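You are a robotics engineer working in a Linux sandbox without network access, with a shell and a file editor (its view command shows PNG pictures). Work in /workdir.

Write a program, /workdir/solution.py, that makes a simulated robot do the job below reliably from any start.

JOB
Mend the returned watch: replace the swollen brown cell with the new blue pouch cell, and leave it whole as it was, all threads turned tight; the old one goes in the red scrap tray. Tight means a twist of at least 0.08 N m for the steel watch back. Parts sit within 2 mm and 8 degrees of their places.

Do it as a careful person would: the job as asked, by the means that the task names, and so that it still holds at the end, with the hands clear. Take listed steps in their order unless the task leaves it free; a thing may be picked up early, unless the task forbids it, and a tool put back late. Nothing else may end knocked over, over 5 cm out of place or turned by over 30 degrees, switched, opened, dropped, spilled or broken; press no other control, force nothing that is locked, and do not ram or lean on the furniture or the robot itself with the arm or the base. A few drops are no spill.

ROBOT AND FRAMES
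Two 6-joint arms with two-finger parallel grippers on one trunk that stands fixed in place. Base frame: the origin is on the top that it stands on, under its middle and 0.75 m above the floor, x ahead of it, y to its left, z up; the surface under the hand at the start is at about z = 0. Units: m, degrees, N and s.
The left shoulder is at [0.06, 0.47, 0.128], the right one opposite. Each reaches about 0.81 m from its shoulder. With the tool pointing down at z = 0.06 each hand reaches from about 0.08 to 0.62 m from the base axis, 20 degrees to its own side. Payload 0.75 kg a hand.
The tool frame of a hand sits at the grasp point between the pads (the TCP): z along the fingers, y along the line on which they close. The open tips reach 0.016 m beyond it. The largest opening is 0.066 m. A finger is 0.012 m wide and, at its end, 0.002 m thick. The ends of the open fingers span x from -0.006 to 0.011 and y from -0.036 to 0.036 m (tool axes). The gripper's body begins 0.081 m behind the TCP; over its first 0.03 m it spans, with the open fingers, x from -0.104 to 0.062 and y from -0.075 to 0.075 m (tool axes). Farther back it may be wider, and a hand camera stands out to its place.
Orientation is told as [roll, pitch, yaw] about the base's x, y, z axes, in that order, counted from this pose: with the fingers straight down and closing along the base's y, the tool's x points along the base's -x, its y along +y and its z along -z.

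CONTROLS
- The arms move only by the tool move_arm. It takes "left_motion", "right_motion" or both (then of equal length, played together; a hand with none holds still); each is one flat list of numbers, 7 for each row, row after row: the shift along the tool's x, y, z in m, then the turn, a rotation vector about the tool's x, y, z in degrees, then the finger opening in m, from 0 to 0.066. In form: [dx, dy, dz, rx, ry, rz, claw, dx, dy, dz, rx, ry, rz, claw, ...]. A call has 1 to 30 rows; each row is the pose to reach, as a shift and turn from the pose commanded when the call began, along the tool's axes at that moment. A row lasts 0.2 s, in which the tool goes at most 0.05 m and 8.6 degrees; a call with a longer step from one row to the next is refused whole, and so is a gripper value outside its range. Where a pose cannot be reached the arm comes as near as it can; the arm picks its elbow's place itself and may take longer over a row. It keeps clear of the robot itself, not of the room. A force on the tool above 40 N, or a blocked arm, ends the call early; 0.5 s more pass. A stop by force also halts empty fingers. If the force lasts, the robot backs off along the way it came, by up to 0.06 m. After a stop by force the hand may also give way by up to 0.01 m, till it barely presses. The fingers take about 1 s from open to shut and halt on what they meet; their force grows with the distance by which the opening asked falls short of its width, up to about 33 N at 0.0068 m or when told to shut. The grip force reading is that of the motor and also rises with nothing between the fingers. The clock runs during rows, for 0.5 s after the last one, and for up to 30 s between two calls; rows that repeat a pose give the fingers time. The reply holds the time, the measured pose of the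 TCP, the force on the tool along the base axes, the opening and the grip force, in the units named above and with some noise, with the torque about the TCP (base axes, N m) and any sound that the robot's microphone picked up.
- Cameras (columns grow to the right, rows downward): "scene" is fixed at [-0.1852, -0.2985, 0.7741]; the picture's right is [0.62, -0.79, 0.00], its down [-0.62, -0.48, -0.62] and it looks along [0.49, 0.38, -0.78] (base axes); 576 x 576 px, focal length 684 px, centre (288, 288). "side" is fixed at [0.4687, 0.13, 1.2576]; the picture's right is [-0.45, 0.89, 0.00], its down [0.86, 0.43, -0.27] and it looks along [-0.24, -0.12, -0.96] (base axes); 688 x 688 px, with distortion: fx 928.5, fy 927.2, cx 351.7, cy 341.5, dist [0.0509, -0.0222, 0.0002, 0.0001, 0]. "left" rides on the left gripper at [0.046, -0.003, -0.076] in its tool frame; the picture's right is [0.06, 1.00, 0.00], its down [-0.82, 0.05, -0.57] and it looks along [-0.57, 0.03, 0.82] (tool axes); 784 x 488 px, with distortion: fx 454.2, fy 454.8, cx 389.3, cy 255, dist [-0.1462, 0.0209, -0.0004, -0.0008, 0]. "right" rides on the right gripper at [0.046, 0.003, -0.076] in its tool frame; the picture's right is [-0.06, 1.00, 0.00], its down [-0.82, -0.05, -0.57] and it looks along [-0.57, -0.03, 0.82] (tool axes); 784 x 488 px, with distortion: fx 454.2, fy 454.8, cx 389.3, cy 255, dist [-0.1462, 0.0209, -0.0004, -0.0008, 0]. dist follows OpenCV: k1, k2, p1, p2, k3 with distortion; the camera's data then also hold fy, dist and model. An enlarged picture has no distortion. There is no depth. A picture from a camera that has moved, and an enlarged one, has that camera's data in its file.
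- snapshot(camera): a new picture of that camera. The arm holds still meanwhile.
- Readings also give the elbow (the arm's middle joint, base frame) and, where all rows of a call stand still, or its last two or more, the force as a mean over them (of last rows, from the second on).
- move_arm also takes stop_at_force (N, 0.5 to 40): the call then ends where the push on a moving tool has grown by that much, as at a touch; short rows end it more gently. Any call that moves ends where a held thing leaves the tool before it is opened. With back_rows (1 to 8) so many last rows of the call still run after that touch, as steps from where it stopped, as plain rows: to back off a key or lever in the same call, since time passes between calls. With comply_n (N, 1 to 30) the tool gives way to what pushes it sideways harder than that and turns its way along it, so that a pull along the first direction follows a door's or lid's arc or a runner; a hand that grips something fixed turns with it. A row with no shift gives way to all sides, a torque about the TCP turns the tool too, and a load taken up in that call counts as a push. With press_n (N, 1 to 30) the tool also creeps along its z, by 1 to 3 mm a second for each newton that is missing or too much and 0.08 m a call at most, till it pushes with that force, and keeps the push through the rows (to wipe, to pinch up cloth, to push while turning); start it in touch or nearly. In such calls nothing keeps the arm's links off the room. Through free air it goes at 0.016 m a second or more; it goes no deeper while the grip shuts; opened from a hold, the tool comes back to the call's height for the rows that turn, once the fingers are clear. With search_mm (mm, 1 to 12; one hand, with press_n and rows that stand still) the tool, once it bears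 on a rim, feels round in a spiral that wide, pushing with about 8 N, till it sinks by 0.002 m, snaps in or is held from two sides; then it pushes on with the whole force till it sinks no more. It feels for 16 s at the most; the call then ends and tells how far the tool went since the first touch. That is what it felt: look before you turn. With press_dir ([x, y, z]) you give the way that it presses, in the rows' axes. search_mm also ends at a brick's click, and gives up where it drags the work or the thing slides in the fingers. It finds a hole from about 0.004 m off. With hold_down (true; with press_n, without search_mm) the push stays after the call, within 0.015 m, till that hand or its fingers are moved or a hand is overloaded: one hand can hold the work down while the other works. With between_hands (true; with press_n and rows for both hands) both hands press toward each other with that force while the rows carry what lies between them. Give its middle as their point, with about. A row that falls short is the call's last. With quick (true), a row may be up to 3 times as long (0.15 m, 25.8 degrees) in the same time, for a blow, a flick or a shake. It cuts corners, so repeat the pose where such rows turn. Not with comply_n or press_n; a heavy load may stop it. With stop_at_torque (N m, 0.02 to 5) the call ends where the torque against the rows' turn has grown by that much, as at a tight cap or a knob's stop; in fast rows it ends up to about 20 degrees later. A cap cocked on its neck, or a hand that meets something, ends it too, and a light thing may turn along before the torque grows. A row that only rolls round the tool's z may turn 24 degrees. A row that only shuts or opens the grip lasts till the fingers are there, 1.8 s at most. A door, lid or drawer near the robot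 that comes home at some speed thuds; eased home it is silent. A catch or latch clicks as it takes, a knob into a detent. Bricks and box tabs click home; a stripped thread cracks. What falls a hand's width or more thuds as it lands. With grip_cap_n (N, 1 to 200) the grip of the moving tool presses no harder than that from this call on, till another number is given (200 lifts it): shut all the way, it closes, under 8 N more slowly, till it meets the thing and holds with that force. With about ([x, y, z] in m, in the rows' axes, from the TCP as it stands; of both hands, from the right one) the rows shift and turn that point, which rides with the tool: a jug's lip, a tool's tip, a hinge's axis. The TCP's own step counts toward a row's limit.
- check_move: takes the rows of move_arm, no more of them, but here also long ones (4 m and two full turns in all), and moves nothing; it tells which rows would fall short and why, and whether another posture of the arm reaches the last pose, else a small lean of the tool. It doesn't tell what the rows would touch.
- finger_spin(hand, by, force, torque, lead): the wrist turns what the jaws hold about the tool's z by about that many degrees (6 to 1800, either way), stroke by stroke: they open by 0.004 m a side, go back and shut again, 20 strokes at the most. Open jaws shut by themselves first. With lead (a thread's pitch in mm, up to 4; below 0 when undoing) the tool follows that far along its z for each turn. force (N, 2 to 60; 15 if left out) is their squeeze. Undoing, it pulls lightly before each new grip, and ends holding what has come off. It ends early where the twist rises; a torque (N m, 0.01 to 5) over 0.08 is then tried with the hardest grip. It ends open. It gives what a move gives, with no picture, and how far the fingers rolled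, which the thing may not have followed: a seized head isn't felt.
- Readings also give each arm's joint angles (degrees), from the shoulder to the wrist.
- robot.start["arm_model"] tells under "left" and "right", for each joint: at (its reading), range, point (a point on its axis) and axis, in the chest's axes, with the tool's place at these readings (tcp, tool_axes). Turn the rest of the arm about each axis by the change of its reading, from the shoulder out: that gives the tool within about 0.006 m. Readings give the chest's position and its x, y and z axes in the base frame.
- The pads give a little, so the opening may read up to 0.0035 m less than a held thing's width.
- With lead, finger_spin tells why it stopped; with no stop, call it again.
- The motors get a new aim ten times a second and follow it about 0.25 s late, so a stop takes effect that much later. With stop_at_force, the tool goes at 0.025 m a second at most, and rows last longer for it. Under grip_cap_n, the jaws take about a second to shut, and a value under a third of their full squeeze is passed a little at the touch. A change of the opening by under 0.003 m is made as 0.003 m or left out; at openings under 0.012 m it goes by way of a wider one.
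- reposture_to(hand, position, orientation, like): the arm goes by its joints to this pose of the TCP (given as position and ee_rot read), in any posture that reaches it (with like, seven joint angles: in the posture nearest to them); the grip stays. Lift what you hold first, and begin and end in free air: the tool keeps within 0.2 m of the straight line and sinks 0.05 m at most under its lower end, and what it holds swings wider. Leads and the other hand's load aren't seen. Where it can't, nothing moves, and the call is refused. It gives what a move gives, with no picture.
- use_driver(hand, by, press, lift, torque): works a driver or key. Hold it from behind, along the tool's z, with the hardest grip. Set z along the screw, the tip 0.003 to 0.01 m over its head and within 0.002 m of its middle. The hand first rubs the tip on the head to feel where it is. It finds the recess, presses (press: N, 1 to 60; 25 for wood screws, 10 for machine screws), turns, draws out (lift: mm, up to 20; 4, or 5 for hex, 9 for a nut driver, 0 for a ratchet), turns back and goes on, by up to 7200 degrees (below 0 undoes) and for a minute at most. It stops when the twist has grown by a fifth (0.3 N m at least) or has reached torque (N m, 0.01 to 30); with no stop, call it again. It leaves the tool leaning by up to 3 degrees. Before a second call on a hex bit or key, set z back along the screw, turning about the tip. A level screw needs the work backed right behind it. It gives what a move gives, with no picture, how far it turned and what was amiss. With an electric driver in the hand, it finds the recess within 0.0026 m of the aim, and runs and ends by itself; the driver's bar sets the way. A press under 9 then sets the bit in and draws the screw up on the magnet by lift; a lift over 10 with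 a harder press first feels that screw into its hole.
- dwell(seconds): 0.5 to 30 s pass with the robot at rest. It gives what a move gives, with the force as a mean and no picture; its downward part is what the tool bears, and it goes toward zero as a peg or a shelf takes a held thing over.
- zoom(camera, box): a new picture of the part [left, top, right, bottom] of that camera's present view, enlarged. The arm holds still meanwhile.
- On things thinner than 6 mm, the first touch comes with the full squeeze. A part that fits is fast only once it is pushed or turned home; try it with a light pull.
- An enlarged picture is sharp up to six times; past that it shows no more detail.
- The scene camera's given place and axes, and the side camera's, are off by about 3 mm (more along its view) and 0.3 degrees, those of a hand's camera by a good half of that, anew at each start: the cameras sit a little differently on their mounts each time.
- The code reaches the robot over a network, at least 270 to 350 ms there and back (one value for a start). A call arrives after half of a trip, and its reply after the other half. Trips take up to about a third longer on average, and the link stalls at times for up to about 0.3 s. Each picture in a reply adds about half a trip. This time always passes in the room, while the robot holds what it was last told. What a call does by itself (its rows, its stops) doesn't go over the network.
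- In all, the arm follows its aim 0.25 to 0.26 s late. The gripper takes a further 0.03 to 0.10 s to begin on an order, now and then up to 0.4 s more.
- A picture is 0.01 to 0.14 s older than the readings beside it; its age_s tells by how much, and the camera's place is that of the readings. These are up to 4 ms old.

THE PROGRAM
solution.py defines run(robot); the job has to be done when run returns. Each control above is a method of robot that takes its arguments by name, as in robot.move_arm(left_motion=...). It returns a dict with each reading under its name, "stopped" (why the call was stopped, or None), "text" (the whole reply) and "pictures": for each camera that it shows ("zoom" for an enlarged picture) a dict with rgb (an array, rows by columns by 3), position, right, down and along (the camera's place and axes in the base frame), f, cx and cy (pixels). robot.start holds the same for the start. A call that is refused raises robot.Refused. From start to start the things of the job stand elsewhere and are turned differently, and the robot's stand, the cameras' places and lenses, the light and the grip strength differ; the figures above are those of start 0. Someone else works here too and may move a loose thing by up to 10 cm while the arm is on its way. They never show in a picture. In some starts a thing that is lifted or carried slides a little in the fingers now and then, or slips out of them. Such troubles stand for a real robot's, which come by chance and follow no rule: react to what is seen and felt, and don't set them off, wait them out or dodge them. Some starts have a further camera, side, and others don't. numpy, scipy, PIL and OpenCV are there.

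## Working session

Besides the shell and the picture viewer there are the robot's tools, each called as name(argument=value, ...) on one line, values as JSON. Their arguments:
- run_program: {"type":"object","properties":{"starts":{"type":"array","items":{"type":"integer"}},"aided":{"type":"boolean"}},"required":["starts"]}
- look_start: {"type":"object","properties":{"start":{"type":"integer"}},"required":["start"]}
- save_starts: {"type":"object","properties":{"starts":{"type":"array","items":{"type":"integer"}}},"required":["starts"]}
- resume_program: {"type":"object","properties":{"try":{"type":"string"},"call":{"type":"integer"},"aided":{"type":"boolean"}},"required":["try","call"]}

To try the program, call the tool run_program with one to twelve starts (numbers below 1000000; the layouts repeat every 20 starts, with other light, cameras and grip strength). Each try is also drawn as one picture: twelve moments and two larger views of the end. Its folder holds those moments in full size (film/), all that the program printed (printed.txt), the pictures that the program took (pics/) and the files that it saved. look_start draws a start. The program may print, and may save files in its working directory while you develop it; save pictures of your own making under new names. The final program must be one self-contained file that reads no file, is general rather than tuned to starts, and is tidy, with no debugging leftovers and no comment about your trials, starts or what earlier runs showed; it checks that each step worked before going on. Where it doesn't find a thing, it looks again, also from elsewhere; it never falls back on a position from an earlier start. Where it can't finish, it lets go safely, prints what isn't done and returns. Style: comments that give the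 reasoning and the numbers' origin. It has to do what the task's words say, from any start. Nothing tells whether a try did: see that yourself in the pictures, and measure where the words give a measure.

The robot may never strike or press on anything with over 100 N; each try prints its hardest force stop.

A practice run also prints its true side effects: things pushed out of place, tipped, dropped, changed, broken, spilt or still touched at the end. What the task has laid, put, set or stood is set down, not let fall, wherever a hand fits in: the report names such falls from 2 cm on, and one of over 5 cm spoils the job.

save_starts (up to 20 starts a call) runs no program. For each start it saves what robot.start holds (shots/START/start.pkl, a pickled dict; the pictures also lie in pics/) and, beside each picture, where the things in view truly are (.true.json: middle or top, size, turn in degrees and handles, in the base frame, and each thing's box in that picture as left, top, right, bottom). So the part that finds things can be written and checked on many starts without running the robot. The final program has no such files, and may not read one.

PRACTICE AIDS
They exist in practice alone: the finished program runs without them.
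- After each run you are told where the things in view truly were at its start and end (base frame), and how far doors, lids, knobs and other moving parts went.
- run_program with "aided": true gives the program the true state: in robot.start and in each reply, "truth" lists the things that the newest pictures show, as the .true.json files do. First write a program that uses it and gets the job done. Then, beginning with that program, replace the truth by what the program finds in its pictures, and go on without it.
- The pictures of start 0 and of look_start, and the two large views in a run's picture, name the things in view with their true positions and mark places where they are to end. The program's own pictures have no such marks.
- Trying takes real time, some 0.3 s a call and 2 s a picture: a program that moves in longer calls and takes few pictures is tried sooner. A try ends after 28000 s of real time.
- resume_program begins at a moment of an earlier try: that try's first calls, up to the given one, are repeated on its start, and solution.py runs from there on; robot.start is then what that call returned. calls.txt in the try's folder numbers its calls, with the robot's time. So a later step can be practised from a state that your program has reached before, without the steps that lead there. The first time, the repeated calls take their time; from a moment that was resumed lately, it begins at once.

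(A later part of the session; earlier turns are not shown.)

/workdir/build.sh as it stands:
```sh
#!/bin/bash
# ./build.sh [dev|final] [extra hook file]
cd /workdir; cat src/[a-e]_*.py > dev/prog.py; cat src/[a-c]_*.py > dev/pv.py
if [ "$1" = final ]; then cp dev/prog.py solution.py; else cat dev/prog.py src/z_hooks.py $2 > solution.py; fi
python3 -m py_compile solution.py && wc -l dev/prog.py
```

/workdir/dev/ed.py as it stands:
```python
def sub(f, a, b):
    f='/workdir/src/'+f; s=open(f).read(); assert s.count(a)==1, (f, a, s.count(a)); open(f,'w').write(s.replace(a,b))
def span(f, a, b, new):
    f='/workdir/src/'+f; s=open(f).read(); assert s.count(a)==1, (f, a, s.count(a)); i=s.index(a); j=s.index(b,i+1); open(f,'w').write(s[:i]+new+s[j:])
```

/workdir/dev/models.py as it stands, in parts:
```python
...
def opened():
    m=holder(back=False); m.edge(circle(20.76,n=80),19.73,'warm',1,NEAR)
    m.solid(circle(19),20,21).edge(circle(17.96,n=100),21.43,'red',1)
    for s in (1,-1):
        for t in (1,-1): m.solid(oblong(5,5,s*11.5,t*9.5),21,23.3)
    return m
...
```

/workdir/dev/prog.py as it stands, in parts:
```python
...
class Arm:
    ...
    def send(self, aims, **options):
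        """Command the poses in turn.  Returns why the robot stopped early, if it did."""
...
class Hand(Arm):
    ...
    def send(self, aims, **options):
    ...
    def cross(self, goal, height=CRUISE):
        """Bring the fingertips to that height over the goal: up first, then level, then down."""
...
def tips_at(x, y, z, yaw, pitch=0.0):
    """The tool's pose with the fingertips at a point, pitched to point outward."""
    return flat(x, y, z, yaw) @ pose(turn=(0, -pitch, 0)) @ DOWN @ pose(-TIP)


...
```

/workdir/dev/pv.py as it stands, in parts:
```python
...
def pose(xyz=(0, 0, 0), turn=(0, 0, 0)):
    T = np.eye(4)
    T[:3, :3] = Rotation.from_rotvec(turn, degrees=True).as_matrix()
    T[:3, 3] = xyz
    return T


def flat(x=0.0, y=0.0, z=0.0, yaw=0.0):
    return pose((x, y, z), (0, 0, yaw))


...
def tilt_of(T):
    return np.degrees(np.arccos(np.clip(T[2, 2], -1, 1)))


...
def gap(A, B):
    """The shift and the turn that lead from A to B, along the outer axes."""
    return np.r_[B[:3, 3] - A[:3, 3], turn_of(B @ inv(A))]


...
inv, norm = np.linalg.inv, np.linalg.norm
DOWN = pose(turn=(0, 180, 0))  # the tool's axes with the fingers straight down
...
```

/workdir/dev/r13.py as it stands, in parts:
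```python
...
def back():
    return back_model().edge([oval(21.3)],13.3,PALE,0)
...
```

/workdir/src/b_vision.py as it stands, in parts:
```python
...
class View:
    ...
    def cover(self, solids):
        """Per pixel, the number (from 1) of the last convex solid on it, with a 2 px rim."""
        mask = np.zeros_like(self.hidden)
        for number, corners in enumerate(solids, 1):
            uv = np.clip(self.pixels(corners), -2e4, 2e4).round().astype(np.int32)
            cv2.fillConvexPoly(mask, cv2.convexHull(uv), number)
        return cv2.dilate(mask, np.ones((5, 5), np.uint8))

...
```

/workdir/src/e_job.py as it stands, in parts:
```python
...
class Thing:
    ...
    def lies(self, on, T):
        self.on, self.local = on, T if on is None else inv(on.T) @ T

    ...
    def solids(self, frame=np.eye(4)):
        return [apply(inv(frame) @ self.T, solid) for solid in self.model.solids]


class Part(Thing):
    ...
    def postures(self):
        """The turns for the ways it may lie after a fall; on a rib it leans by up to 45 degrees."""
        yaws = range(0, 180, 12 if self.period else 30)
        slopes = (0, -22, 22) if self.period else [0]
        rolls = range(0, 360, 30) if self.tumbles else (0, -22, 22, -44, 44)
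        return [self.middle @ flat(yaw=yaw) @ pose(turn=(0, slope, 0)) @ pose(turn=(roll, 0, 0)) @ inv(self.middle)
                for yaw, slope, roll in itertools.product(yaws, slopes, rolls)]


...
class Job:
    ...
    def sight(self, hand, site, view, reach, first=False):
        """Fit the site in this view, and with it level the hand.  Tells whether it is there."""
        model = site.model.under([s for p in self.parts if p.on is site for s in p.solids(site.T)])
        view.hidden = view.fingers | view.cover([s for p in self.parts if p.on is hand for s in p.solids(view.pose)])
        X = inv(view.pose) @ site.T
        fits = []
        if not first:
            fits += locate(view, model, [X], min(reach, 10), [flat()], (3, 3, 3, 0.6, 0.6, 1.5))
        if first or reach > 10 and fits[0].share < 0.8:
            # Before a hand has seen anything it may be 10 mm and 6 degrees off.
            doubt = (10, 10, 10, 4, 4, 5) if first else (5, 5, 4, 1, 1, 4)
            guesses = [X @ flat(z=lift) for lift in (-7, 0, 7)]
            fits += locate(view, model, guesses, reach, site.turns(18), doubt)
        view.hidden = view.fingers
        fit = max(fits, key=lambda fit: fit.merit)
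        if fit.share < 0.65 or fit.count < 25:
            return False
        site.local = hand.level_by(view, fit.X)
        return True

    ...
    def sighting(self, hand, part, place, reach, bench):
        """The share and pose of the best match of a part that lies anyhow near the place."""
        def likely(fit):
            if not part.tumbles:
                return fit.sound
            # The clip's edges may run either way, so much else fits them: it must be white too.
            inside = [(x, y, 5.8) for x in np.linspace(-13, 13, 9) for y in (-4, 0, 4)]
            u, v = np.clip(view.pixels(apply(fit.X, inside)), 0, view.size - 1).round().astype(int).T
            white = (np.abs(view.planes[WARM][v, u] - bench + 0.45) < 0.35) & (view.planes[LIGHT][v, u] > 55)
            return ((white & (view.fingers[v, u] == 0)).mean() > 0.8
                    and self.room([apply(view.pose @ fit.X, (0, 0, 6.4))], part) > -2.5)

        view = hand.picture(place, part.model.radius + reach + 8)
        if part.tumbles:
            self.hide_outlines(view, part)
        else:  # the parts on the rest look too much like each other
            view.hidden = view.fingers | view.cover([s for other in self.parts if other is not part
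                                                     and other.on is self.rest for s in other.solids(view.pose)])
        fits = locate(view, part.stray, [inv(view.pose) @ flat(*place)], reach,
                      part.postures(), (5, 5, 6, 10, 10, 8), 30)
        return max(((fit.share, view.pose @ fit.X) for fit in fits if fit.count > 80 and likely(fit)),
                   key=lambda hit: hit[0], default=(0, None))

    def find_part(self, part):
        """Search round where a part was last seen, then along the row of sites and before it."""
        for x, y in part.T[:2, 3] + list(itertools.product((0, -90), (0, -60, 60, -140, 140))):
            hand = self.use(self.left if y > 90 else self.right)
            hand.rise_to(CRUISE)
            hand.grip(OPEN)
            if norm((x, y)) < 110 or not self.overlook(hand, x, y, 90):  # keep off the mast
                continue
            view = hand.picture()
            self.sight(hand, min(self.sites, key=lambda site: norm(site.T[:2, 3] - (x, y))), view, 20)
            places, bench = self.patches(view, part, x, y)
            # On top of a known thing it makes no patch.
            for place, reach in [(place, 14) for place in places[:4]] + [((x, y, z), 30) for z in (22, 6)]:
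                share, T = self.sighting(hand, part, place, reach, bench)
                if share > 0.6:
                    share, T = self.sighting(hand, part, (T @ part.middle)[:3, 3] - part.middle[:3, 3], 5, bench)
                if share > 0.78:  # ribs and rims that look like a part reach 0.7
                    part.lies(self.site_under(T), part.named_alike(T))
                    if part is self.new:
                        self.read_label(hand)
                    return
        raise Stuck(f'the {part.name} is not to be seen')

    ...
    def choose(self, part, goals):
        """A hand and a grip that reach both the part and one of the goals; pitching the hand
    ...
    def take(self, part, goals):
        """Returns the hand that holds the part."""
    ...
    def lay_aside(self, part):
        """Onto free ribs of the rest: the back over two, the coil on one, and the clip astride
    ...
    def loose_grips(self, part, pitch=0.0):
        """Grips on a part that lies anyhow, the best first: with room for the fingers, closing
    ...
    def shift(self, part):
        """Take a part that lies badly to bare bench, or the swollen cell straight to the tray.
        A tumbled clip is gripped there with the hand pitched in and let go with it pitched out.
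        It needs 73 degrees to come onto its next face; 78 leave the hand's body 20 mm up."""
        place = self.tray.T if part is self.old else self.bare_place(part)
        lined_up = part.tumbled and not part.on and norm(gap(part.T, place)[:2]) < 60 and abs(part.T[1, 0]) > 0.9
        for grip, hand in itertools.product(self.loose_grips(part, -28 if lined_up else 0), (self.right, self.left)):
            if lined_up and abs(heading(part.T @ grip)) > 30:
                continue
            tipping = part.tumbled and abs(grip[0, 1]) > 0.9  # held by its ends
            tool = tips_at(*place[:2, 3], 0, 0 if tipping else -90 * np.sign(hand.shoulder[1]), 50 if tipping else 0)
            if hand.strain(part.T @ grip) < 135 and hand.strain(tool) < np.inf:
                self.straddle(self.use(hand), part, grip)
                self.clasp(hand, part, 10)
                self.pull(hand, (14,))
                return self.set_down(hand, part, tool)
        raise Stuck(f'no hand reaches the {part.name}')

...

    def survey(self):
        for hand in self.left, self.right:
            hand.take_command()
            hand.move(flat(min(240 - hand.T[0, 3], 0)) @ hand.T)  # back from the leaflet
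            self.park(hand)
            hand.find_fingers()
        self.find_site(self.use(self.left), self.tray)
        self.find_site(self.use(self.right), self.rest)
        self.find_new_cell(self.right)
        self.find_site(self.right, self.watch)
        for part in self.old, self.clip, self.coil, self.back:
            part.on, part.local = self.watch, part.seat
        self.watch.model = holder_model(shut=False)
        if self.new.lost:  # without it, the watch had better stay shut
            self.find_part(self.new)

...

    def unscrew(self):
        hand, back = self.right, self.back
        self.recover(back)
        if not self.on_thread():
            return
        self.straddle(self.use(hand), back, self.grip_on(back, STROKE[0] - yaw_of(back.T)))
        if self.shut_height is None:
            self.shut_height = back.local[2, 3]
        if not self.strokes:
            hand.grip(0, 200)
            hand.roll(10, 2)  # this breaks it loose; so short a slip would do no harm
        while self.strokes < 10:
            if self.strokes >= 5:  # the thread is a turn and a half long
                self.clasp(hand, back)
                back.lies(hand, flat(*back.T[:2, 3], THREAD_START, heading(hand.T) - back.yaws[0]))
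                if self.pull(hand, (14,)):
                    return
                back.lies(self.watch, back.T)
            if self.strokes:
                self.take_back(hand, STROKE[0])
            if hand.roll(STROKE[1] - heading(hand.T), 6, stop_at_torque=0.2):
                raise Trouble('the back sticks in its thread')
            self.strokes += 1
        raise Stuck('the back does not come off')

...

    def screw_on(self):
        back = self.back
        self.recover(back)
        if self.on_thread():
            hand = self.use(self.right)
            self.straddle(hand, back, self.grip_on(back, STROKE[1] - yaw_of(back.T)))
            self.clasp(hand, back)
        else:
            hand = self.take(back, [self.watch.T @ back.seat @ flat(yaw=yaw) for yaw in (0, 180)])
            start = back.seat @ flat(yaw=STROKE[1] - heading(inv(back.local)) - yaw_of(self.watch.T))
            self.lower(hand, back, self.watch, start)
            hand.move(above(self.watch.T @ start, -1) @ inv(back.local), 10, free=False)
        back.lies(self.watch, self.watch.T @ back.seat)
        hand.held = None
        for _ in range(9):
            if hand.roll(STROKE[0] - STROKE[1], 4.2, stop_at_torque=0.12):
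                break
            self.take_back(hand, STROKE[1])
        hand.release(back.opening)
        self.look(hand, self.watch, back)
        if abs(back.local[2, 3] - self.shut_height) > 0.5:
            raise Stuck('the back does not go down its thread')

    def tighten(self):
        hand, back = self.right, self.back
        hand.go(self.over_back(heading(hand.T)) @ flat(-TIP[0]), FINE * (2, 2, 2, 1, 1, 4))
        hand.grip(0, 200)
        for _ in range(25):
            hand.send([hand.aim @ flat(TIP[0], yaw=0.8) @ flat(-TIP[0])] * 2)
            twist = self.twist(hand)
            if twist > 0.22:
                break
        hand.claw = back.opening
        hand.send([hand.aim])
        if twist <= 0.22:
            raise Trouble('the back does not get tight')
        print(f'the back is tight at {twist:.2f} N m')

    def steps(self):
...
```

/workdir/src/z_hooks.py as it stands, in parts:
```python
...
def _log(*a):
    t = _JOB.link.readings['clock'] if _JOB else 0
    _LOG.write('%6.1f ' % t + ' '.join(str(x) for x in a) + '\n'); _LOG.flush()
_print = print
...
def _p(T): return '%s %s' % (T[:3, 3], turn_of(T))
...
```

```bash
cd /workdir/dev && cat > p1.py <<'E'
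from ed import *
f='e_job.py'
sub(f,"""        return max(((fit.share, view.pose @ fit.X) for fit in fits if fit.count > 80 and likely(fit)),
""","""        # Up to 80 points could all lie on the back's window or a cell's label.
        least = 50 if part is self.coil else 80
        return max(((fit.share, view.pose @ fit.X) for fit in fits if fit.count > least and likely(fit)),
""")
sub(f,"""            hand = self.take(back, [self.watch.T @ back.seat @ flat(yaw=yaw) for yaw in (0, 180)])
""","""            goals = [self.watch.T @ back.seat @ flat(yaw=yaw) for yaw in (0, 180)]
            hand, grip = self.choose(back, goals)
            if hand is self.left or tilt_of(grip @ DOWN) > 1:  # it has strayed out of easy reach
                self.lay_aside(back)
            hand = self.take(back, goals)
""")
sub(f,"""    def survey(self):
""","""    def survey(self):
        \"\"\"Find everything before anything is touched.\"\"\"
""")
sub(f,"""    def unscrew(self):
""","""    def unscrew(self):
        \"\"\"Strokes of the wrist, with a new grip for each; toward the thread's end a light pull
        before each tells whether the back is free.  Its shut height is kept for `screw_on`.\"\"\"
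""")
sub(f,"""    def screw_on(self):
""","""    def screw_on(self):
        \"\"\"Lean the back on its thread and turn till the torque rises.  A cocked back stops the
        wrist too, so a picture must show it as low as it was before the watch was opened.\"\"\"
""")
sub(f,"""    def tighten(self):
""","""    def tighten(self):
        \"\"\"With the hardest grip and the pads' middle on the back's axis, wind the soft wrist up
        in small steps.  The task asks for 0.08 N m; the rest of the 0.22 covers the friction
        that the reading holds as well.\"\"\"
""")
sub(f,"""        return [self.middle @ flat(yaw=yaw) @ pose(turn=(0, slope, 0)) @ pose(turn=(roll, 0, 0)) @ inv(self.middle)
                for yaw, slope, roll in itertools.product(yaws, slopes, rolls)]
""","""        turns = (flat(yaw=yaw) @ pose(turn=(0, slope, 0)) @ pose(turn=(roll, 0, 0))
                 for yaw, slope, roll in itertools.product(yaws, slopes, rolls))
        return [self.middle @ turn @ inv(self.middle) for turn in turns]
""")
sub(f,"""        view.hidden = view.fingers | view.cover([s for p in self.parts if p.on is hand for s in p.solids(view.pose)])
""","""        load = [s for p in self.parts if p.on is hand for s in p.solids(view.pose)]
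        view.hidden = view.fingers | view.cover(load)
""")
sub(f,"""            view.hidden = view.fingers | view.cover([s for other in self.parts if other is not part
                                                     and other.on is self.rest for s in other.solids(view.pose)])
""","""            laid = [other for other in self.parts if other is not part and other.on is self.rest]
            view.hidden = view.fingers | view.cover([s for other in laid for s in other.solids(view.pose)])
""")
sub(f,"""                    share, T = self.sighting(hand, part, (T @ part.middle)[:3, 3] - part.middle[:3, 3], 5, bench)
""","""                    foot = (T @ part.middle)[:3, 3] - part.middle[:3, 3]
                    share, T = self.sighting(hand, part, foot, 5, bench)
""")
sub(f,"""        lined_up = part.tumbled and not part.on and norm(gap(part.T, place)[:2]) < 60 and abs(part.T[1, 0]) > 0.9
        for grip, hand in itertools.product(self.loose_grips(part, -28 if lined_up else 0), (self.right, self.left)):
""","""        there = not part.on and norm(gap(part.T, place)[:2]) < 60
        lined_up = part.tumbled and there and abs(part.T[1, 0]) > 0.9
        grips = self.loose_grips(part, -28 if lined_up else 0)
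        for grip, hand in itertools.product(grips, (self.right, self.left)):
""")
sub(f,"""            tool = tips_at(*place[:2, 3], 0, 0 if tipping else -90 * np.sign(hand.shoulder[1]), 50 if tipping else 0)
""","""            yaw, pitch = (0, 50) if tipping else (-90 * np.sign(hand.shoulder[1]), 0)
            tool = tips_at(*place[:2, 3], 0, yaw, pitch)
""")
E
python3 p1.py
cat > x_move.py <<'E'

# the program's belief is shifted, which to it is the same as the thing being moved; or the coil is let go over the watch
_PLAN = {}
def _plan(job):
    if not _PLAN:
        r = job.link.robot.start
        rng = np.random.default_rng(int(abs(sum(r['left_position']) + 3 * sum(r['right_position'])) * 1e5) + int(r['pictures']['scene']['rgb'][::7, ::7].sum()))
        _PLAN.update(rng=rng, todo=[str(w) for w in rng.choice(_KINDS, 2, replace=False)], coil=rng.random() < _COIL)
        _log('PLAN', _PLAN['todo'], _PLAN['coil'])
    return _PLAN
_KINDS = ['rest_lower', 'rest_take', 'tray', 'new', 'coil', 'clip', 'back']
_COIL = 0.5
def _shove(job, thing):
    rng = _PLAN['rng']
    for _ in range(200):
        d, a = rng.uniform(40, 100), rng.uniform(0, 2 * np.pi)
        T = flat(d * np.cos(a), d * np.sin(a)) @ thing.T @ flat(yaw=rng.uniform(-15, 15))
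        if T[0, 3] < job.watch.T[0, 3] + 20 and T[0, 3] > 130 and norm(T[:2, 3] - job.watch.T[:2, 3]) > 120 and norm(T[:2, 3] - job.right.shoulder[:2]) > 220:
            _log('SHOVE', thing.name, '%.0f' % d, _p(T)); _print('SHOVE', thing.name, '%.0f' % d); thing.lies(thing.on, T); return
def _due(job, kind):
    p = _plan(job)
    if kind in p['todo']:
        p['todo'].remove(kind); return True
_lower, _take = Job.lower, Job.take
def _l(self, hand, part, site, spot):
    p = _plan(self)
    if site is self.rest and _due(self, 'rest_lower') or site is self.tray and _due(self, 'tray'): _shove(self, site)
    if part is self.coil and site is self.watch and p['coil']:
        p['coil'] = False; a = p['rng'].uniform(0, 2 * np.pi); d = p['rng'].uniform(5, 30)
        hand.cross(flat(d * np.cos(a), d * np.sin(a)) @ site.T @ spot @ inv(part.local))
        _log('DROP', part.name, _p(part.T)); _print('DROP coil %.0f' % d)
        hand.held = None; hand.claw = part.width + 6; hand.send([hand.aim]); hand.claw = 0; hand.held = part; hand.send([hand.aim])
    return _lower(self, hand, part, site, spot)
def _t(self, part, goals):
    if part.on is self.rest:
        kind = {self.new: 'new', self.coil: 'coil', self.clip: 'clip', self.back: 'back'}[part]
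        if _due(self, 'rest_take'): _shove(self, self.rest)
        elif _due(self, kind): _shove(self, part)
    return _take(self, part, goals)
Job.lower, Job.take = _l, _t
E
cd .. && ./build.sh dev dev/x_move.py
```

```text
1605 dev/prog.py
```

run_program(starts=[725,800,801,802,803,804,806,807,808,810,811,814])

```text
start 725: the program ran to its end; ended at 908 s after 540 calls; force stops 0; side effects: none; picture: runs/036_start725/film.png
truly, at the start (base frame, m): blue pouch cell middle [0.269, -0.172, 0.015], turned -132.0 degrees; round watch case middle [0.27, -0.02, 0.019], turned -90.0 degrees; steel watch back middle [0.27, -0.02, 0.026], turned -90.0 degrees; red scrap tray top [0.201, 0.133, 0.004], turned -65.0 degrees; repair leaflet middle [0.488, -0.153, 0.133], turned -85.0 degrees; red scrap tray middle [0.201, 0.133, 0.013], turned -65.0 degrees; small blue parts rest middle [0.249, -0.228, 0.006], turned -132.0 degrees
truly, at the end (base frame, m): round watch case middle [0.27, -0.02, 0.019], turned -90.0 degrees; white cell clip middle [0.27, -0.02, 0.026], turned -90.0 degrees; steel watch back middle [0.27, -0.02, 0.026], turned -32.0 degrees; swollen brown cell middle [0.203, 0.132, 0.007], turned -65.0 degrees; red scrap tray top [0.201, 0.133, 0.004], turned -65.0 degrees; red scrap tray middle [0.201, 0.133, 0.013], turned -65.0 degrees; small blue parts rest middle [0.249, -0.228, 0.006], turned -132.0 degrees; repair leaflet middle [0.488, -0.153, 0.133], turned -85.0 degrees
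SHOVE parts rest 83
the parts rest is not where it was
put in the new cell: the parts rest has been found again
put back the clip: the fingers do not get round the clip
SHOVE coil 44
put back the coil: the coil is not where it should be
the back is tight at 0.32 N m
The watch is mended.

start 800: the program ran to its end; ended at 877 s after 498 calls; force stops 0; side effects: none; picture: runs/036_start800/film.png
truly, at the start (base frame, m): blue pouch cell middle [0.186, -0.149, 0.015], turned -93.0 degrees; round watch case middle [0.32, -0.07, 0.019], turned -90.0 degrees; steel watch back middle [0.32, -0.07, 0.026], turned -90.0 degrees; red scrap tray top [0.3, 0.159, 0.004], turned -117.0 degrees; red scrap tray middle [0.3, 0.159, 0.013], turned -117.0 degrees; repair leaflet middle [0.523, -0.026, 0.133], turned -96.0 degrees; small blue parts rest middle [0.205, -0.206, 0.006], turned -93.0 degrees
truly, at the end (base frame, m): blue pouch cell middle [0.32, -0.07, 0.024], turned -90.0 degrees; copper charging coil middle [0.32, -0.07, 0.029], turned -90.0 degrees; round watch case middle [0.32, -0.07, 0.019], turned -90.0 degrees; white cell clip middle [0.32, -0.07, 0.026], turned -90.0 degrees; steel watch back middle [0.32, -0.07, 0.026], turned -42.0 degrees; swollen brown cell middle [0.299, 0.158, 0.007], turned -27.0 degrees; red scrap tray top [0.3, 0.159, 0.004], turned -117.0 degrees; repair leaflet middle [0.523, -0.026, 0.133], turned -96.0 degrees; small blue parts rest middle [0.205, -0.206, 0.006], turned -93.0 degrees; red scrap tray middle [0.3, 0.159, 0.013], turned -117.0 degrees
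SHOVE scrap tray 96
the scrap tray is not where it was
put the swollen cell in the tray: the scrap tray has been found again
SHOVE parts rest 62
the back is tight at 0.35 N m
The watch is mended.

start 801: the program ran to its end; ended at 881 s after 499 calls; force stops 0; side effects: none; picture: runs/036_start801/film.png
truly, at the start (base frame, m): blue pouch cell middle [0.088, -0.113, 0.015], turned -75.0 degrees; round watch case middle [0.17, 0.03, 0.019], turned -90.0 degrees; steel watch back middle [0.17, 0.03, 0.026], turned -90.0 degrees; red scrap tray top [0.166, 0.228, 0.004], turned -101.0 degrees; repair leaflet middle [0.408, 0.141, 0.133], turned -96.0 degrees; small blue parts rest middle [0.124, -0.162, 0.006], turned -75.0 degrees; red scrap tray middle [0.166, 0.228, 0.013], turned -101.0 degrees
truly, at the end (base frame, m): blue pouch cell middle [0.17, 0.03, 0.024], turned -90.0 degrees; round watch case middle [0.17, 0.03, 0.019], turned -90.0 degrees; steel watch back middle [0.17, 0.03, 0.026], turned 43.0 degrees; swollen brown cell middle [0.168, 0.227, 0.007], turned -102.0 degrees; red scrap tray top [0.166, 0.228, 0.004], turned -101.0 degrees; red scrap tray middle [0.166, 0.228, 0.013], turned -101.0 degrees; small blue parts rest middle [0.124, -0.162, 0.006], turned -75.0 degrees; repair leaflet middle [0.408, 0.141, 0.133], turned -96.0 degrees
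SHOVE scrap tray 55
SHOVE back 80
screw on the back: the back is not where it should be
the back is tight at 0.32 N m
The watch is mended.

start 802: the program ran to its end; ended at 1154 s after 700 calls; force stops 0; side effects: none; picture: runs/036_start802/film.png
truly, at the start (base frame, m): blue pouch cell middle [0.155, -0.094, 0.015], turned -110.0 degrees; round watch case middle [0.17, 0.03, 0.019], turned -90.0 degrees; steel watch back middle [0.17, 0.03, 0.026], turned -90.0 degrees; red scrap tray top [0.093, 0.171, 0.004], turned -70.0 degrees; repair leaflet middle [0.411, 0.013, 0.133], turned -107.0 degrees; small blue parts rest middle [0.157, -0.154, 0.006], turned -110.0 degrees; red scrap tray middle [0.093, 0.171, 0.013], turned -70.0 degrees
truly, at the end (base frame, m): blue pouch cell middle [0.17, 0.03, 0.024], turned -90.0 degrees; copper charging coil middle [0.184, 0.038, 0.025], turned -91.0 degrees; round watch case middle [0.17, 0.03, 0.019], turned -90.0 degrees; white cell clip middle [0.17, 0.03, 0.026], turned -90.0 degrees; steel watch back middle [0.156, -0.154, 0.019], turned 134.0 degrees; swollen brown cell middle [0.093, 0.171, 0.007], turned -69.0 degrees; red scrap tray top [0.091, 0.171, 0.004], turned -70.0 degrees; red scrap tray middle [0.091, 0.171, 0.013], turned -70.0 degrees; small blue parts rest middle [0.157, -0.154, 0.006], turned -110.0 degrees; repair leaflet middle [0.43, 0.011, 0.133], turned -103.0 degrees
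SHOVE scrap tray 99
the scrap tray is not where it was
put the swollen cell in the tray: the scrap tray has been found again
SHOVE clip 55
put back the clip: the clip is not where it should be
put back the clip: the clip is not where it should be
put back the clip: the clip is not where it should be
DROP coil 7
put back the coil: the coil has left the fingers
put back the coil: the coil is not where it should be
Giving up: the coil is not to be seen.  Not done: put back the coil; screw on the back; tighten the back.

start 803: the program ran to its end; ended at 955 s after 543 calls; force stops 0; side effects: none; picture: runs/036_start803/film.png
truly, at the start (base frame, m): blue pouch cell middle [0.129, -0.184, 0.015], turned -88.0 degrees; round watch case middle [0.22, -0.07, 0.019], turned -90.0 degrees; steel watch back middle [0.22, -0.07, 0.026], turned -90.0 degrees; red scrap tray top [0.118, 0.124, 0.004], turned -94.0 degrees; repair leaflet middle [0.41, -0.163, 0.133], turned -89.0 degrees; red scrap tray middle [0.118, 0.124, 0.013], turned -94.0 degrees; small blue parts rest middle [0.153, -0.24, 0.006], turned -88.0 degrees
truly, at the end (base frame, m): round watch case middle [0.22, -0.07, 0.019], turned -90.0 degrees; steel watch back middle [0.22, -0.07, 0.026], turned -21.0 degrees; swollen brown cell middle [0.118, 0.12, 0.007], turned -94.0 degrees; red scrap tray top [0.118, 0.124, 0.004], turned -94.0 degrees; repair leaflet middle [0.41, -0.163, 0.133], turned -89.0 degrees; small blue parts rest middle [0.153, -0.239, 0.006], turned -88.0 degrees; red scrap tray middle [0.118, 0.124, 0.013], turned -94.0 degrees
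SHOVE parts rest 49
SHOVE coil 75
put back the coil: the coil is not where it should be
screw on the back: the right hand was stopped: stopped in row 24 (right hand): the held thing left the tool; the commanded pose is now the measured one
the back is tight at 0.27 N m
The watch is mended.

start 804: the program ran to its end; ended at 976 s after 598 calls; force stops 0; side effects: none; picture: runs/036_start804/film.png
truly, at the start (base frame, m): blue pouch cell middle [0.098, -0.159, 0.015], turned -63.0 degrees; round watch case middle [0.17, 0.03, 0.019], turned -90.0 degrees; steel watch back middle [0.17, 0.03, 0.026], turned -90.0 degrees; red scrap tray top [0.096, 0.169, 0.004], turned -104.0 degrees; repair leaflet middle [0.425, 0.112, 0.133], turned -71.0 degrees; small blue parts rest middle [0.143, -0.199, 0.006], turned -63.0 degrees; red scrap tray middle [0.096, 0.169, 0.013], turned -104.0 degrees
truly, at the end (base frame, m): blue pouch cell middle [0.17, 0.03, 0.024], turned -90.0 degrees; round watch case middle [0.17, 0.03, 0.019], turned -90.0 degrees; steel watch back middle [0.17, 0.03, 0.026], turned -28.0 degrees; swollen brown cell middle [0.095, 0.169, 0.007], turned -104.0 degrees; red scrap tray top [0.096, 0.169, 0.004], turned -104.0 degrees; red scrap tray middle [0.096, 0.169, 0.013], turned -104.0 degrees; repair leaflet middle [0.425, 0.112, 0.133], turned -71.0 degrees; small blue parts rest middle [0.143, -0.198, 0.006], turned -63.0 degrees
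SHOVE parts rest 50
SHOVE back 70
screw on the back: the back is not where it should be
the back is tight at 0.29 N m
The watch is mended.

start 806: the program ran to its end; ended at 1020 s after 586 calls; force stops 0; side effects: none; picture: runs/036_start806/film.png
truly, at the start (base frame, m): blue pouch cell middle [0.175, -0.246, 0.015], turned -94.0 degrees; round watch case middle [0.17, -0.07, 0.019], turned -90.0 degrees; steel watch back middle [0.17, -0.07, 0.026], turned -90.0 degrees; red scrap tray top [0.139, 0.098, 0.004], turned -77.0 degrees; repair leaflet middle [0.427, -0.17, 0.133], turned -106.0 degrees; small blue parts rest middle [0.193, -0.303, 0.006], turned -94.0 degrees
truly, at the end (base frame, m): blue pouch cell middle [0.17, -0.07, 0.024], turned -90.0 degrees; copper charging coil middle [0.17, -0.07, 0.029], turned -61.0 degrees; round watch case middle [0.17, -0.07, 0.019], turned -90.0 degrees; white cell clip middle [0.17, -0.07, 0.026], turned -90.0 degrees; steel watch back middle [0.17, -0.07, 0.026], turned 29.0 degrees; swollen brown cell middle [0.14, 0.098, 0.007], turned 103.0 degrees; red scrap tray top [0.139, 0.098, 0.004], turned -77.0 degrees; red scrap tray middle [0.139, 0.098, 0.013], turned -77.0 degrees; small blue parts rest middle [0.193, -0.303, 0.006], turned -94.0 degrees; repair leaflet middle [0.427, -0.17, 0.133], turned -106.0 degrees
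SHOVE parts rest 96
the parts rest is not where it was
put in the new cell: the parts rest has been found again
DROP coil 17
put back the coil: the coil has left the fingers
SHOVE back 61
the parts rest is not where it was
screw on the back: the parts rest has been found again
the parts rest is not where it was
screw on the back: the parts rest has been found again
screw on the back: the back is not where it should be
the back is tight at 0.23 N m
The watch is mended.

start 807: the program ran to its end; ended at 981 s after 553 calls; force stops 0; side effects: none; picture: runs/036_start807/film.png
truly, at the start (base frame, m): blue pouch cell middle [0.001, -0.201, 0.015], turned -76.0 degrees; round watch case middle [0.12, -0.07, 0.019], turned -90.0 degrees; steel watch back middle [0.12, -0.07, 0.026], turned -90.0 degrees; red scrap tray top [0.12, 0.128, 0.004], turned -72.0 degrees; repair leaflet middle [0.374, -0.084, 0.133], turned -94.0 degrees; red scrap tray middle [0.12, 0.128, 0.013], turned -72.0 degrees; small blue parts rest middle [0.036, -0.25, 0.006], turned -76.0 degrees
truly, at the end (base frame, m): blue pouch cell middle [0.12, -0.07, 0.024], turned -90.0 degrees; copper charging coil middle [0.12, -0.07, 0.029], turned -90.0 degrees; round watch case middle [0.12, -0.07, 0.019], turned -90.0 degrees; white cell clip middle [0.12, -0.07, 0.026], turned -90.0 degrees; steel watch back middle [0.12, -0.07, 0.026], turned -47.0 degrees; swollen brown cell middle [0.119, 0.127, 0.007], turned -92.0 degrees; red scrap tray top [0.12, 0.128, 0.004], turned -72.0 degrees; red scrap tray middle [0.12, 0.128, 0.013], turned -72.0 degrees; small blue parts rest middle [0.036, -0.25, 0.006], turned -76.0 degrees; repair leaflet middle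 [0.374, -0.084, 0.133], turned -94.0 degrees
SHOVE parts rest 97
the parts rest is not where it was
lay the back aside: the parts rest has been found again
put the swollen cell in the tray: the swollen cell has left the fingers
the back is tight at 0.29 N m
The watch is mended.

start 808: the program ran to its end; ended at 1411 s after 807 calls; force stops 0; side effects: none; picture: runs/036_start808/film.png
truly, at the start (base frame, m): blue pouch cell middle [0.172, -0.149, 0.015], turned -82.0 degrees; round watch case middle [0.17, 0.03, 0.019], turned -90.0 degrees; steel watch back middle [0.17, 0.03, 0.026], turned -90.0 degrees; red scrap tray top [0.076, 0.24, 0.004], turned -111.0 degrees; repair leaflet middle [0.43, 0.034, 0.133], turned -101.0 degrees; small blue parts rest middle [0.201, -0.201, 0.006], turned -82.0 degrees; red scrap tray middle [0.076, 0.24, 0.013], turned -111.0 degrees
truly, at the end (base frame, m): blue pouch cell middle [0.17, 0.03, 0.024], turned -90.0 degrees; round watch case middle [0.17, 0.03, 0.019], turned -90.0 degrees; steel watch back middle [0.17, 0.03, 0.026], turned -48.0 degrees; swollen brown cell middle [0.075, 0.241, 0.007], turned -111.0 degrees; red scrap tray top [0.076, 0.24, 0.004], turned -111.0 degrees; repair leaflet middle [0.43, 0.034, 0.133], turned -101.0 degrees; red scrap tray middle [0.076, 0.24, 0.013], turned -111.0 degrees; small blue parts rest middle [0.201, -0.201, 0.006], turned -82.0 degrees
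SHOVE parts rest 81
take out the clip: the clip has left the fingers
take out the clip: the clip is not where it should be
SHOVE parts rest 49
put in the new cell: the new cell has left the fingers
DROP coil 8
put back the coil: the coil has left the fingers
put back the coil: the fingers have missed the coil
the back is tight at 0.25 N m
The watch is mended.

start 810: the program ran to its end; ended at 935 s after 523 calls; force stops 0; side effects: none; picture: runs/036_start810/film.png
truly, at the start (base frame, m): blue pouch cell middle [0.162, -0.18, 0.015], turned -91.0 degrees; round watch case middle [0.22, -0.02, 0.019], turned -90.0 degrees; steel watch back middle [0.22, -0.02, 0.026], turned -90.0 degrees; red scrap tray top [0.205, 0.206, 0.004], turned -107.0 degrees; repair leaflet middle [0.465, -0.043, 0.133], turned -109.0 degrees; red scrap tray middle [0.205, 0.206, 0.013], turned -107.0 degrees; small blue parts rest middle [0.184, -0.236, 0.006], turned -91.0 degrees
truly, at the end (base frame, m): blue pouch cell middle [0.22, -0.02, 0.024], turned -90.0 degrees; round watch case middle [0.22, -0.02, 0.019], turned -90.0 degrees; steel watch back middle [0.22, -0.02, 0.026], turned -48.0 degrees; swollen brown cell middle [0.202, 0.208, 0.007], turned -108.0 degrees; red scrap tray top [0.205, 0.206, 0.004], turned -107.0 degrees; repair leaflet middle [0.465, -0.043, 0.133], turned -109.0 degrees; red scrap tray middle [0.205, 0.206, 0.013], turned -107.0 degrees; small blue parts rest middle [0.184, -0.236, 0.006], turned -91.0 degrees
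SHOVE scrap tray 43
SHOVE clip 72
put back the clip: the clip is not where it should be
the back is tight at 0.24 N m
The watch is mended.

start 811: the program ran to its end; ended at 893 s after 528 calls; force stops 0; side effects: none; picture: runs/036_start811/film.png
truly, at the start (base frame, m): blue pouch cell middle [0.087, -0.097, 0.015], turned -97.0 degrees; round watch case middle [0.22, -0.07, 0.019], turned -90.0 degrees; steel watch back middle [0.22, -0.07, 0.026], turned -90.0 degrees; red scrap tray top [0.131, 0.068, 0.004], turned -78.0 degrees; repair leaflet middle [0.429, -0.081, 0.133], turned -95.0 degrees; red scrap tray middle [0.131, 0.068, 0.013], turned -78.0 degrees; small blue parts rest middle [0.102, -0.155, 0.006], turned -97.0 degrees
truly, at the end (base frame, m): blue pouch cell middle [0.22, -0.07, 0.024], turned -90.0 degrees; round watch case middle [0.22, -0.07, 0.019], turned -90.0 degrees; steel watch back middle [0.22, -0.07, 0.026], turned -98.0 degrees; swollen brown cell middle [0.132, 0.069, 0.007], turned -78.0 degrees; red scrap tray top [0.132, 0.068, 0.004], turned -78.0 degrees; small blue parts rest middle [0.102, -0.155, 0.006], turned -97.0 degrees; repair leaflet middle [0.429, -0.081, 0.133], turned -95.0 degrees; red scrap tray middle [0.132, 0.068, 0.013], turned -78.0 degrees
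SHOVE coil 79
put back the coil: the coil is not where it should be
SHOVE back 73
screw on the back: the back is not where it should be
the back is tight at 0.36 N m
The watch is mended.

start 814: the program ran to its end; ended at 902 s after 546 calls; force stops 0; side effects: none; picture: runs/036_start814/film.png
truly, at the start (base frame, m): blue pouch cell middle [0.134, -0.18, 0.015], turned -98.0 degrees; round watch case middle [0.27, -0.02, 0.019], turned -90.0 degrees; steel watch back middle [0.27, -0.02, 0.026], turned -90.0 degrees; red scrap tray top [0.2, 0.158, 0.004], turned -68.0 degrees; red scrap tray middle [0.2, 0.158, 0.013], turned -68.0 degrees; repair leaflet middle [0.517, -0.111, 0.133], turned -101.0 degrees; small blue parts rest middle [0.149, -0.238, 0.006], turned -98.0 degrees
truly, at the end (base frame, m): blue pouch cell middle [0.27, -0.02, 0.024], turned -90.0 degrees; copper charging coil middle [0.292, -0.056, 0.009], turned -148.0 degrees; round watch case middle [0.27, -0.02, 0.019], turned -90.0 degrees; white cell clip middle [0.27, -0.02, 0.026], turned -89.0 degrees; steel watch back middle [0.149, -0.239, 0.019], turned 138.0 degrees; swollen brown cell middle [0.199, 0.158, 0.007], turned -69.0 degrees; red scrap tray top [0.2, 0.158, 0.004], turned -68.0 degrees; red scrap tray middle [0.2, 0.158, 0.013], turned -68.0 degrees; small blue parts rest middle [0.149, -0.238, 0.006], turned -98.0 degrees; repair leaflet middle [0.517, -0.111, 0.133], turned -101.0 degrees
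SHOVE parts rest 61
SHOVE parts rest 52
DROP coil 25
put back the coil: the coil has left the fingers
Giving up: the coil is not to be seen.  Not done: put back the coil; screw on the back; tighten the back.
```

```bash
cd /workdir; for r in 802 814; do echo == $r; grep -n -A400 "DROP coil" runs/036_start$r/log.txt | grep -v "  move\|  grip\|  go" | cut -c1-150 | head -48; done
```

```text
== 802
400: 820.1 DROP coil [169.15  38.95  44.56] [  0.18   0.04 -89.64]
401- 824.2 PRINT put back the coil: the coil has left the fingers
402- 825.8 FIND_PART coil real 987
406- 832.9    fit pic107 watch r10 share 0.85 n293 weak 0.30 off [-0.24 -2.01 -0.   -0.27 -0.05  0.21] next 0.00 0.0s
407- 832.9    fit pic108 coil r14 share 0.62 n60 weak 0.00 off [-0.39  3.6   0.07 41.47 29.1  81.48] next 0.37 0.3s
408- 832.9    fit pic109 coil r30 share 0.93 n86 weak 0.83 off [10.38  2.42  2.12 19.68 20.43 88.46] next 0.93 0.3s
409- 832.9    fit pic110 coil r5 share 0.69 n73 weak 0.43 off [-0.85  0.08 -0.19 19.76 19.42 88.4 ] next 0.66 0.3s
410- 832.9    fit pic111 coil r30 share 0.87 n79 weak 0.73 off [ 14.44  12.91  -0.69  16.42  23.1  117.59] next 0.76 0.3s
411- 832.9    fit pic112 coil r5 share 0.78 n82 weak 0.58 off [ -0.47   0.67  -2.01  16.53  20.54 117.65] next 0.71 0.3s
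412- 832.9 SHIFT coil real 1002
416- 845.9    fit pic113 watch r10 share 0.89 n143 weak 0.74 off [-1.11  3.25  2.35  0.16  0.22 -0.57] next 0.00 0.0s
418- 849.8    fit pic114 watch r5 share 0.94 n133 weak 0.92 off [-0.29  0.42 -0.1   0.16 -0.13 -0.24] next 0.00 0.0s
419- 849.8    fit pic114 coil r7 share 0.70 n70 weak 0.36 off [ -5.62  -6.97  -0.08 -18.6   16.7  -60.76] next 0.68 0.0s
420- 849.8   look coil in site [-12.2   12.71   3.07] [-24.03  -1.31  28.  ] 
422- 874.6    fit pic115 watch r5 share 0.90 n151 weak 0.27 off [-0.14  0.11  0.46  0.1   0.05 -0.1 ] next 0.00 0.0s
423- 874.6    fit pic115 coil r7 share 0.65 n64 weak 0.50 off [  0.01   1.87  -0.03 -18.63  17.43 -60.92] next 0.00 0.0s
424- 874.6 PRINT put back the coil: the coil is not where it should be
425- 874.6 FIND_PART coil real 1038
430- 884.9    fit pic116 watch r10 share 0.88 n300 weak 0.30 off [ 1.54 -3.98 -3.1  -0.45 -0.14  0.87] next 0.00 0.0s
431- 884.9    fit pic117 coil r14 share 0.39 n38 weak 0.29 off [-7.93 -9.79  0.43 36.1  33.27 84.32] next 0.38 0.3s
432- 884.9    fit pic118 coil r30 share 0.95 n88 weak 0.90 off [ -2.09  -5.5    2.13  25.62  16.18 115.57] next 0.95 0.3s
433- 884.9    fit pic119 coil r5 share 0.74 n79 weak 0.53 off [-0.78  0.06 -0.29 19.73 19.37 88.41] next 0.65 0.3s
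434- 884.9    fit pic120 coil r30 share 0.85 n77 weak 0.70 off [  1.22   4.62  -0.42  14.98  22.63 117.92] next 0.75 0.3s
435- 884.9    fit pic121 coil r5 share 0.76 n80 weak 0.57 off [ -0.53  -0.49  -0.12  17.03  21.2  117.51] next 0.73 0.4s
439- 895.7    fit pic122 watch r10 share 0.80 n296 weak 0.00 off [-0.43 -0.29 -0.09 -0.11  0.03 -0.27] next 0.00 0.0s
440- 895.7    fit pic122 watch r20 share 0.81 n295 weak 0.00 off [-0.35 -0.29  0.06 -0.22 -0.04 -0.27] next 0.80 0.2s
441- 895.7    fit pic123 coil r14 share 0.38 n47 weak 0.16 off [ -3.31   6.15   0.33 -43.14 -10.4   28.05] next 0.43 0.3s
442- 895.7    fit pic124 coil r30 share 0.44 n41 weak 0.13 off [-19.79  28.04   1.78  13.88  59.59 140.23] next 0.38 0.4s
443- 895.7    fit pic125 coil r30 share 0.40 n37 weak 0.03 off [-16.85  19.53   0.01 -46.74   1.34  -0.54] next 0.37 0.3s
444- 895.7 PARK right real 1068
450- 938.4    fit pic126 watch r10 share 0.85 n274 weak 0.13 off [ 1.64  9.4  -3.32 -0.18  0.19 -2.38] next 0.00 0.0s
451- 938.4    fit pic127 coil r14 share 0.35 n39 weak 0.00 off [-6.45  5.87  1.58 33.65 27.59 60.  ] next 0.32 0.4s
452- 938.4    fit pic128 coil r30 share 0.40 n38 weak 0.06 off [-28.42  27.12  -0.73  43.16  13.86  29.33] next 0.37 0.4s
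453- 938.4    fit pic129 coil r30 share 0.39 n37 weak 0.06 off [-30.7   22.04  -0.7   43.57   3.5    1.42] next 0.37 0.4s
454- 938.4 PARK left real 1106
460- 978.6    fit pic130 parts rest r10 share 0.98 n246 weak 0.77 off [-0.14 -0.12  0.    0.1  -0.11  0.38] next 0.00 0.0s
461- 978.6    fit pic131 coil r14 share 0.27 n27 weak 0.03 off [ 4.46 13.04  1.22 35.09 34.77 84.91] next 0.26 0.4s
462- 978.6    fit pic132 coil r14 share 0.28 n34 weak 0.13 off [ 14.79   4.21   0.45 -44.48  -0.47   0.19] next 0.31 0.4s
463- 978.6    fit pic133 coil r14 share 0.34 n33 weak 0.00 off [-16.7   14.51  -0.65  43.65  34.47  81.21] next 0.32 0.4s
464- 978.6    fit pic134 coil r14 share 0.30 n32 weak 0.00 off [ 9.67  3.34 -2.17 39.03 38.58 60.94] next 0.28 0.4s
465- 978.6    fit pic135 coil r30 share 0.29 n27 weak 0.19 off [-28.78  -9.82   0.66 -37.21 -22.58  57.6 ] next 0.26 0.4s
466- 978.6    fit pic136 coil r30 share 0.28 n27 weak 0.21 off [-29.97  -3.74   0.74 -34.58 -32.06  84.8 ] next 0.28 0.4s
467- 978.6 PARK right real 1148
473-1019.2    fit pic137 scrap tray r10 share 0.98 n49 weak 0.96 off [-4.78  1.05  2.35 -0.37  0.14  0.27] next 0.00 0.0s
474-1019.2    fit pic138 coil r30 share 0.34 n32 weak 0.23 off [-25.15 -30.04   0.61 -33.47 -34.74  85.56] next 0.33 0.4s
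475-1019.2    fit pic139 coil r30 share 0.29 n28 weak 0.18 off [-29.1   -7.88   0.1  -40.54 -24.7   57.14] next 0.29 0.4s
476-1019.2 PARK left real 1179
481-1041.5 PARK right real 1195
== 814
301: 695.7 DROP coil [292.04 -45.56  44.48] [ -0.06   0.17 -93.01]
302- 699.7 PRINT put back the coil: the coil has left the fingers
303- 701.3 FIND_PART coil real 821
307- 709.0    fit pic59 watch r10 share 0.81 n312 weak 0.14 off [-0.07  1.86 -0.9   0.03 -0.01 -0.06] next 0.00 0.0s
308- 709.0    fit pic60 coil r14 share 0.95 n95 weak 0.90 off [ -1.87   4.78   1.72 -38.36 -29.62  59.04] next 0.90 0.4s
309- 709.0    fit pic61 coil r5 share 0.76 n85 weak 0.59 off [-0.52  1.04  0.49 34.51  5.32 28.46] next 0.76 0.4s
310- 709.0    fit pic62 coil r14 share 0.37 n35 weak 0.10 off [  7.64  13.36   1.07 -38.95 -21.82  56.87] next 0.41 0.3s
311- 709.0    fit pic63 coil r14 share 0.27 n26 weak 0.14 off [-10.8    7.37   0.89  35.88  33.24  84.4 ] next 0.26 0.3s
312- 709.0    fit pic64 coil r30 share 0.62 n60 weak 0.57 off [  1.05 -22.36  -0.39  41.42  10.65  28.45] next 0.55 0.4s
313- 709.0    fit pic65 coil r30 share 0.93 n92 weak 0.80 off [  5.26 -18.11   1.46  35.04   5.47  28.32] next 0.92 0.4s
314- 709.0    fit pic66 coil r5 share 0.78 n81 weak 0.36 off [-0.13  2.57 -2.54 42.    8.14 27.43] next 0.74 0.4s
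317- 720.1    fit pic67 watch r10 share 0.80 n235 weak 0.10 off [ 0.06  2.33  0.36 -0.16 -0.22  0.11] next 0.00 0.0s
318- 720.1    fit pic68 coil r14 share 0.80 n90 weak 0.57 off [-3.91  8.31  1.3  34.67  6.16 28.49] next 0.78 0.3s
319- 720.1    fit pic69 coil r5 share 0.71 n86 weak 0.29 off [-0.53  0.97  0.51 35.21  6.72 28.53] next 0.70 0.3s
320- 720.1    fit pic70 coil r14 share 0.63 n62 weak 0.00 off [-1.11 -2.24 -0.9  36.25 33.34 60.59] next 0.63 0.3s
321- 720.1    fit pic71 coil r14 share 0.64 n63 weak 0.00 off [-13.7    6.81  -0.06  43.03  27.41  80.53] next 0.64 0.3s
322- 720.1    fit pic72 coil r30 share 0.67 n61 weak 0.64 off [ 3.49 32.65 -0.63 39.66 14.73 30.22] next 0.50 0.4s
323- 720.1    fit pic73 coil r30 share 0.28 n26 weak 0.16 off [  4.62  30.08   0.64  23.98  43.5  114.2 ] next 0.27 0.4s
326- 732.7    fit pic74 watch r10 share 0.95 n197 weak 0.86 off [-0.12 -5.01 -0.41  0.01  0.15 -0.15] next 0.00 0.0s
327- 732.7    fit pic75 coil r14 share 0.62 n61 weak 0.00 off [-4.68 -8.57 -0.39 33.42 30.97 60.86] next 0.25 0.3s
328- 732.7    fit pic76 coil r30 share 0.39 n37 weak 0.14 off [-11.12 -30.53  -0.91  16.47  62.31 138.5 ] next 0.38 0.4s
329- 732.7    fit pic77 coil r30 share 0.42 n39 weak 0.13 off [-14.96 -28.19  -0.27 -48.68   0.23  -0.11] next 0.39 0.4s
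332- 744.9    fit pic78 parts rest r10 share 0.95 n20 weak 1.00 off [-5.64 -2.68  0.06 -0.01 -0.01  0.26] next 0.35 0.0s
333- 744.9    fit pic79 coil r14 share 0.65 n81 weak 0.48 off [-3.61  3.24  3.68 40.12  3.41  1.4 ] next 0.65 0.3s
334- 744.9    fit pic80 coil r14 share 0.15 n14 weak 0.00 off [-11.32  -6.94   0.95  32.04  33.27  85.94] next 0.14 0.3s
335- 744.9    fit pic81 coil r30 share 0.00 n0 weak 0.00 off [-18.12 -20.62   0.51  34.4   34.4   85.15] next 0.00 0.4s
336- 744.9    fit pic82 coil r30 share 0.00 n0 weak 0.00 off [-13.08 -29.49   0.51  26.37  45.68 113.06] next 0.00 0.3s
337- 744.9 PARK right real 885
343- 781.7    fit pic83 scrap tray r10 share 1.00 n31 weak 1.00 off [ 3.5  -3.38 -0.37  0.04 -0.   -0.98] next 0.00 0.0s
344- 781.7    fit pic84 coil r14 share 0.45 n43 weak 0.00 off [ 2.85 12.41  1.89 56.42  1.81  0.73] next 0.28 0.3s
345- 781.7    fit pic85 coil r14 share 0.41 n29 weak 0.05 off [ -0.65   6.84  -0.56  -5.95 -42.86 146.41] next 0.38 0.3s
346- 781.7    fit pic86 coil r30 share 0.15 n14 weak 0.00 off [-32.23  29.05   0.35  41.63  27.44  57.54] next 0.13 0.3s
347- 781.7    fit pic87 coil r30 share 0.19 n18 weak 0.09 off [-29.16  29.98   0.9  -40.19 -35.33  82.89] next 0.16 0.3s
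348- 781.7 PARK left real 918
354- 824.3    fit pic88 watch r10 share 0.79 n215 weak 0.00 off [ 4.88  5.67  0.77 -0.02  0.22  0.31] next 0.00 0.0s
355- 824.3    fit pic88 watch r20 share 0.80 n220 weak 0.00 off [ 4.79  5.82  0.52 -0.05  0.37  0.42] next 0.79 0.2s
356- 824.3    fit pic89 coil r14 share 0.72 n36 weak 0.53 off [-2.25  8.97 -0.06 -0.24 -2.59 59.99] next 0.78 0.3s
357- 824.3    fit pic90 coil r30 share 0.15 n14 weak 0.00 off [ 20.35  -4.45   0.37 -26.99 -46.18 112.77] next 0.15 0.4s
358- 824.3    fit pic91 coil r30 share 0.17 n16 weak 0.00 off [ 27.54  -1.75   0.07 -34.4  -35.03  85.22] next 0.16 0.3s
361- 831.9    fit pic92 watch r10 share 0.72 n218 weak 0.05 off [-0.25  2.49 -0.69 -0.04 -0.08  0.24] next 0.00 0.0s
362- 831.9    fit pic92 watch r20 share 0.73 n217 weak 0.00 off [-0.8   2.92 -1.33  0.02  0.1   0.38] next 0.72 0.2s
363- 831.9    fit pic93 coil r14 share 0.76 n77 weak 0.35 off [-2.01  5.8   2.   32.18 13.79  2.57] next 0.58 0.3s
364- 831.9    fit pic94 coil r5 share 0.56 n54 weak 0.24 off [-0.7   0.14  1.44 29.79  7.39  1.42] next 0.51 0.3s
365- 831.9    fit pic95 coil r30 share 0.09 n8 weak 0.00 off [ 30.69  25.89   0.52 -43.34   0.38  -0.15] next 0.08 0.3s
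366- 831.9    fit pic96 coil r30 share 0.00 n0 weak 0.00 off [-30.95  -7.16   0.13  19.94  11.51  59.23] next 0.00 0.4s
369- 843.0    fit pic97 watch r10 share 0.73 n194 weak 0.00 off [ 0.64 -5.71  1.78  0.27  0.01 -0.17] next 0.00 0.0s
370- 843.0    fit pic97 watch r20 share 0.73 n196 weak 0.07 off [ 0.82 -6.08  2.43  0.32 -0.3  -0.41] next 0.73 0.2s
371- 843.0    fit pic98 coil r14 share 0.54 n53 weak 0.45 off [-2.28  3.76  1.17 32.07  5.48 28.6 ] next 0.48 0.3s
```

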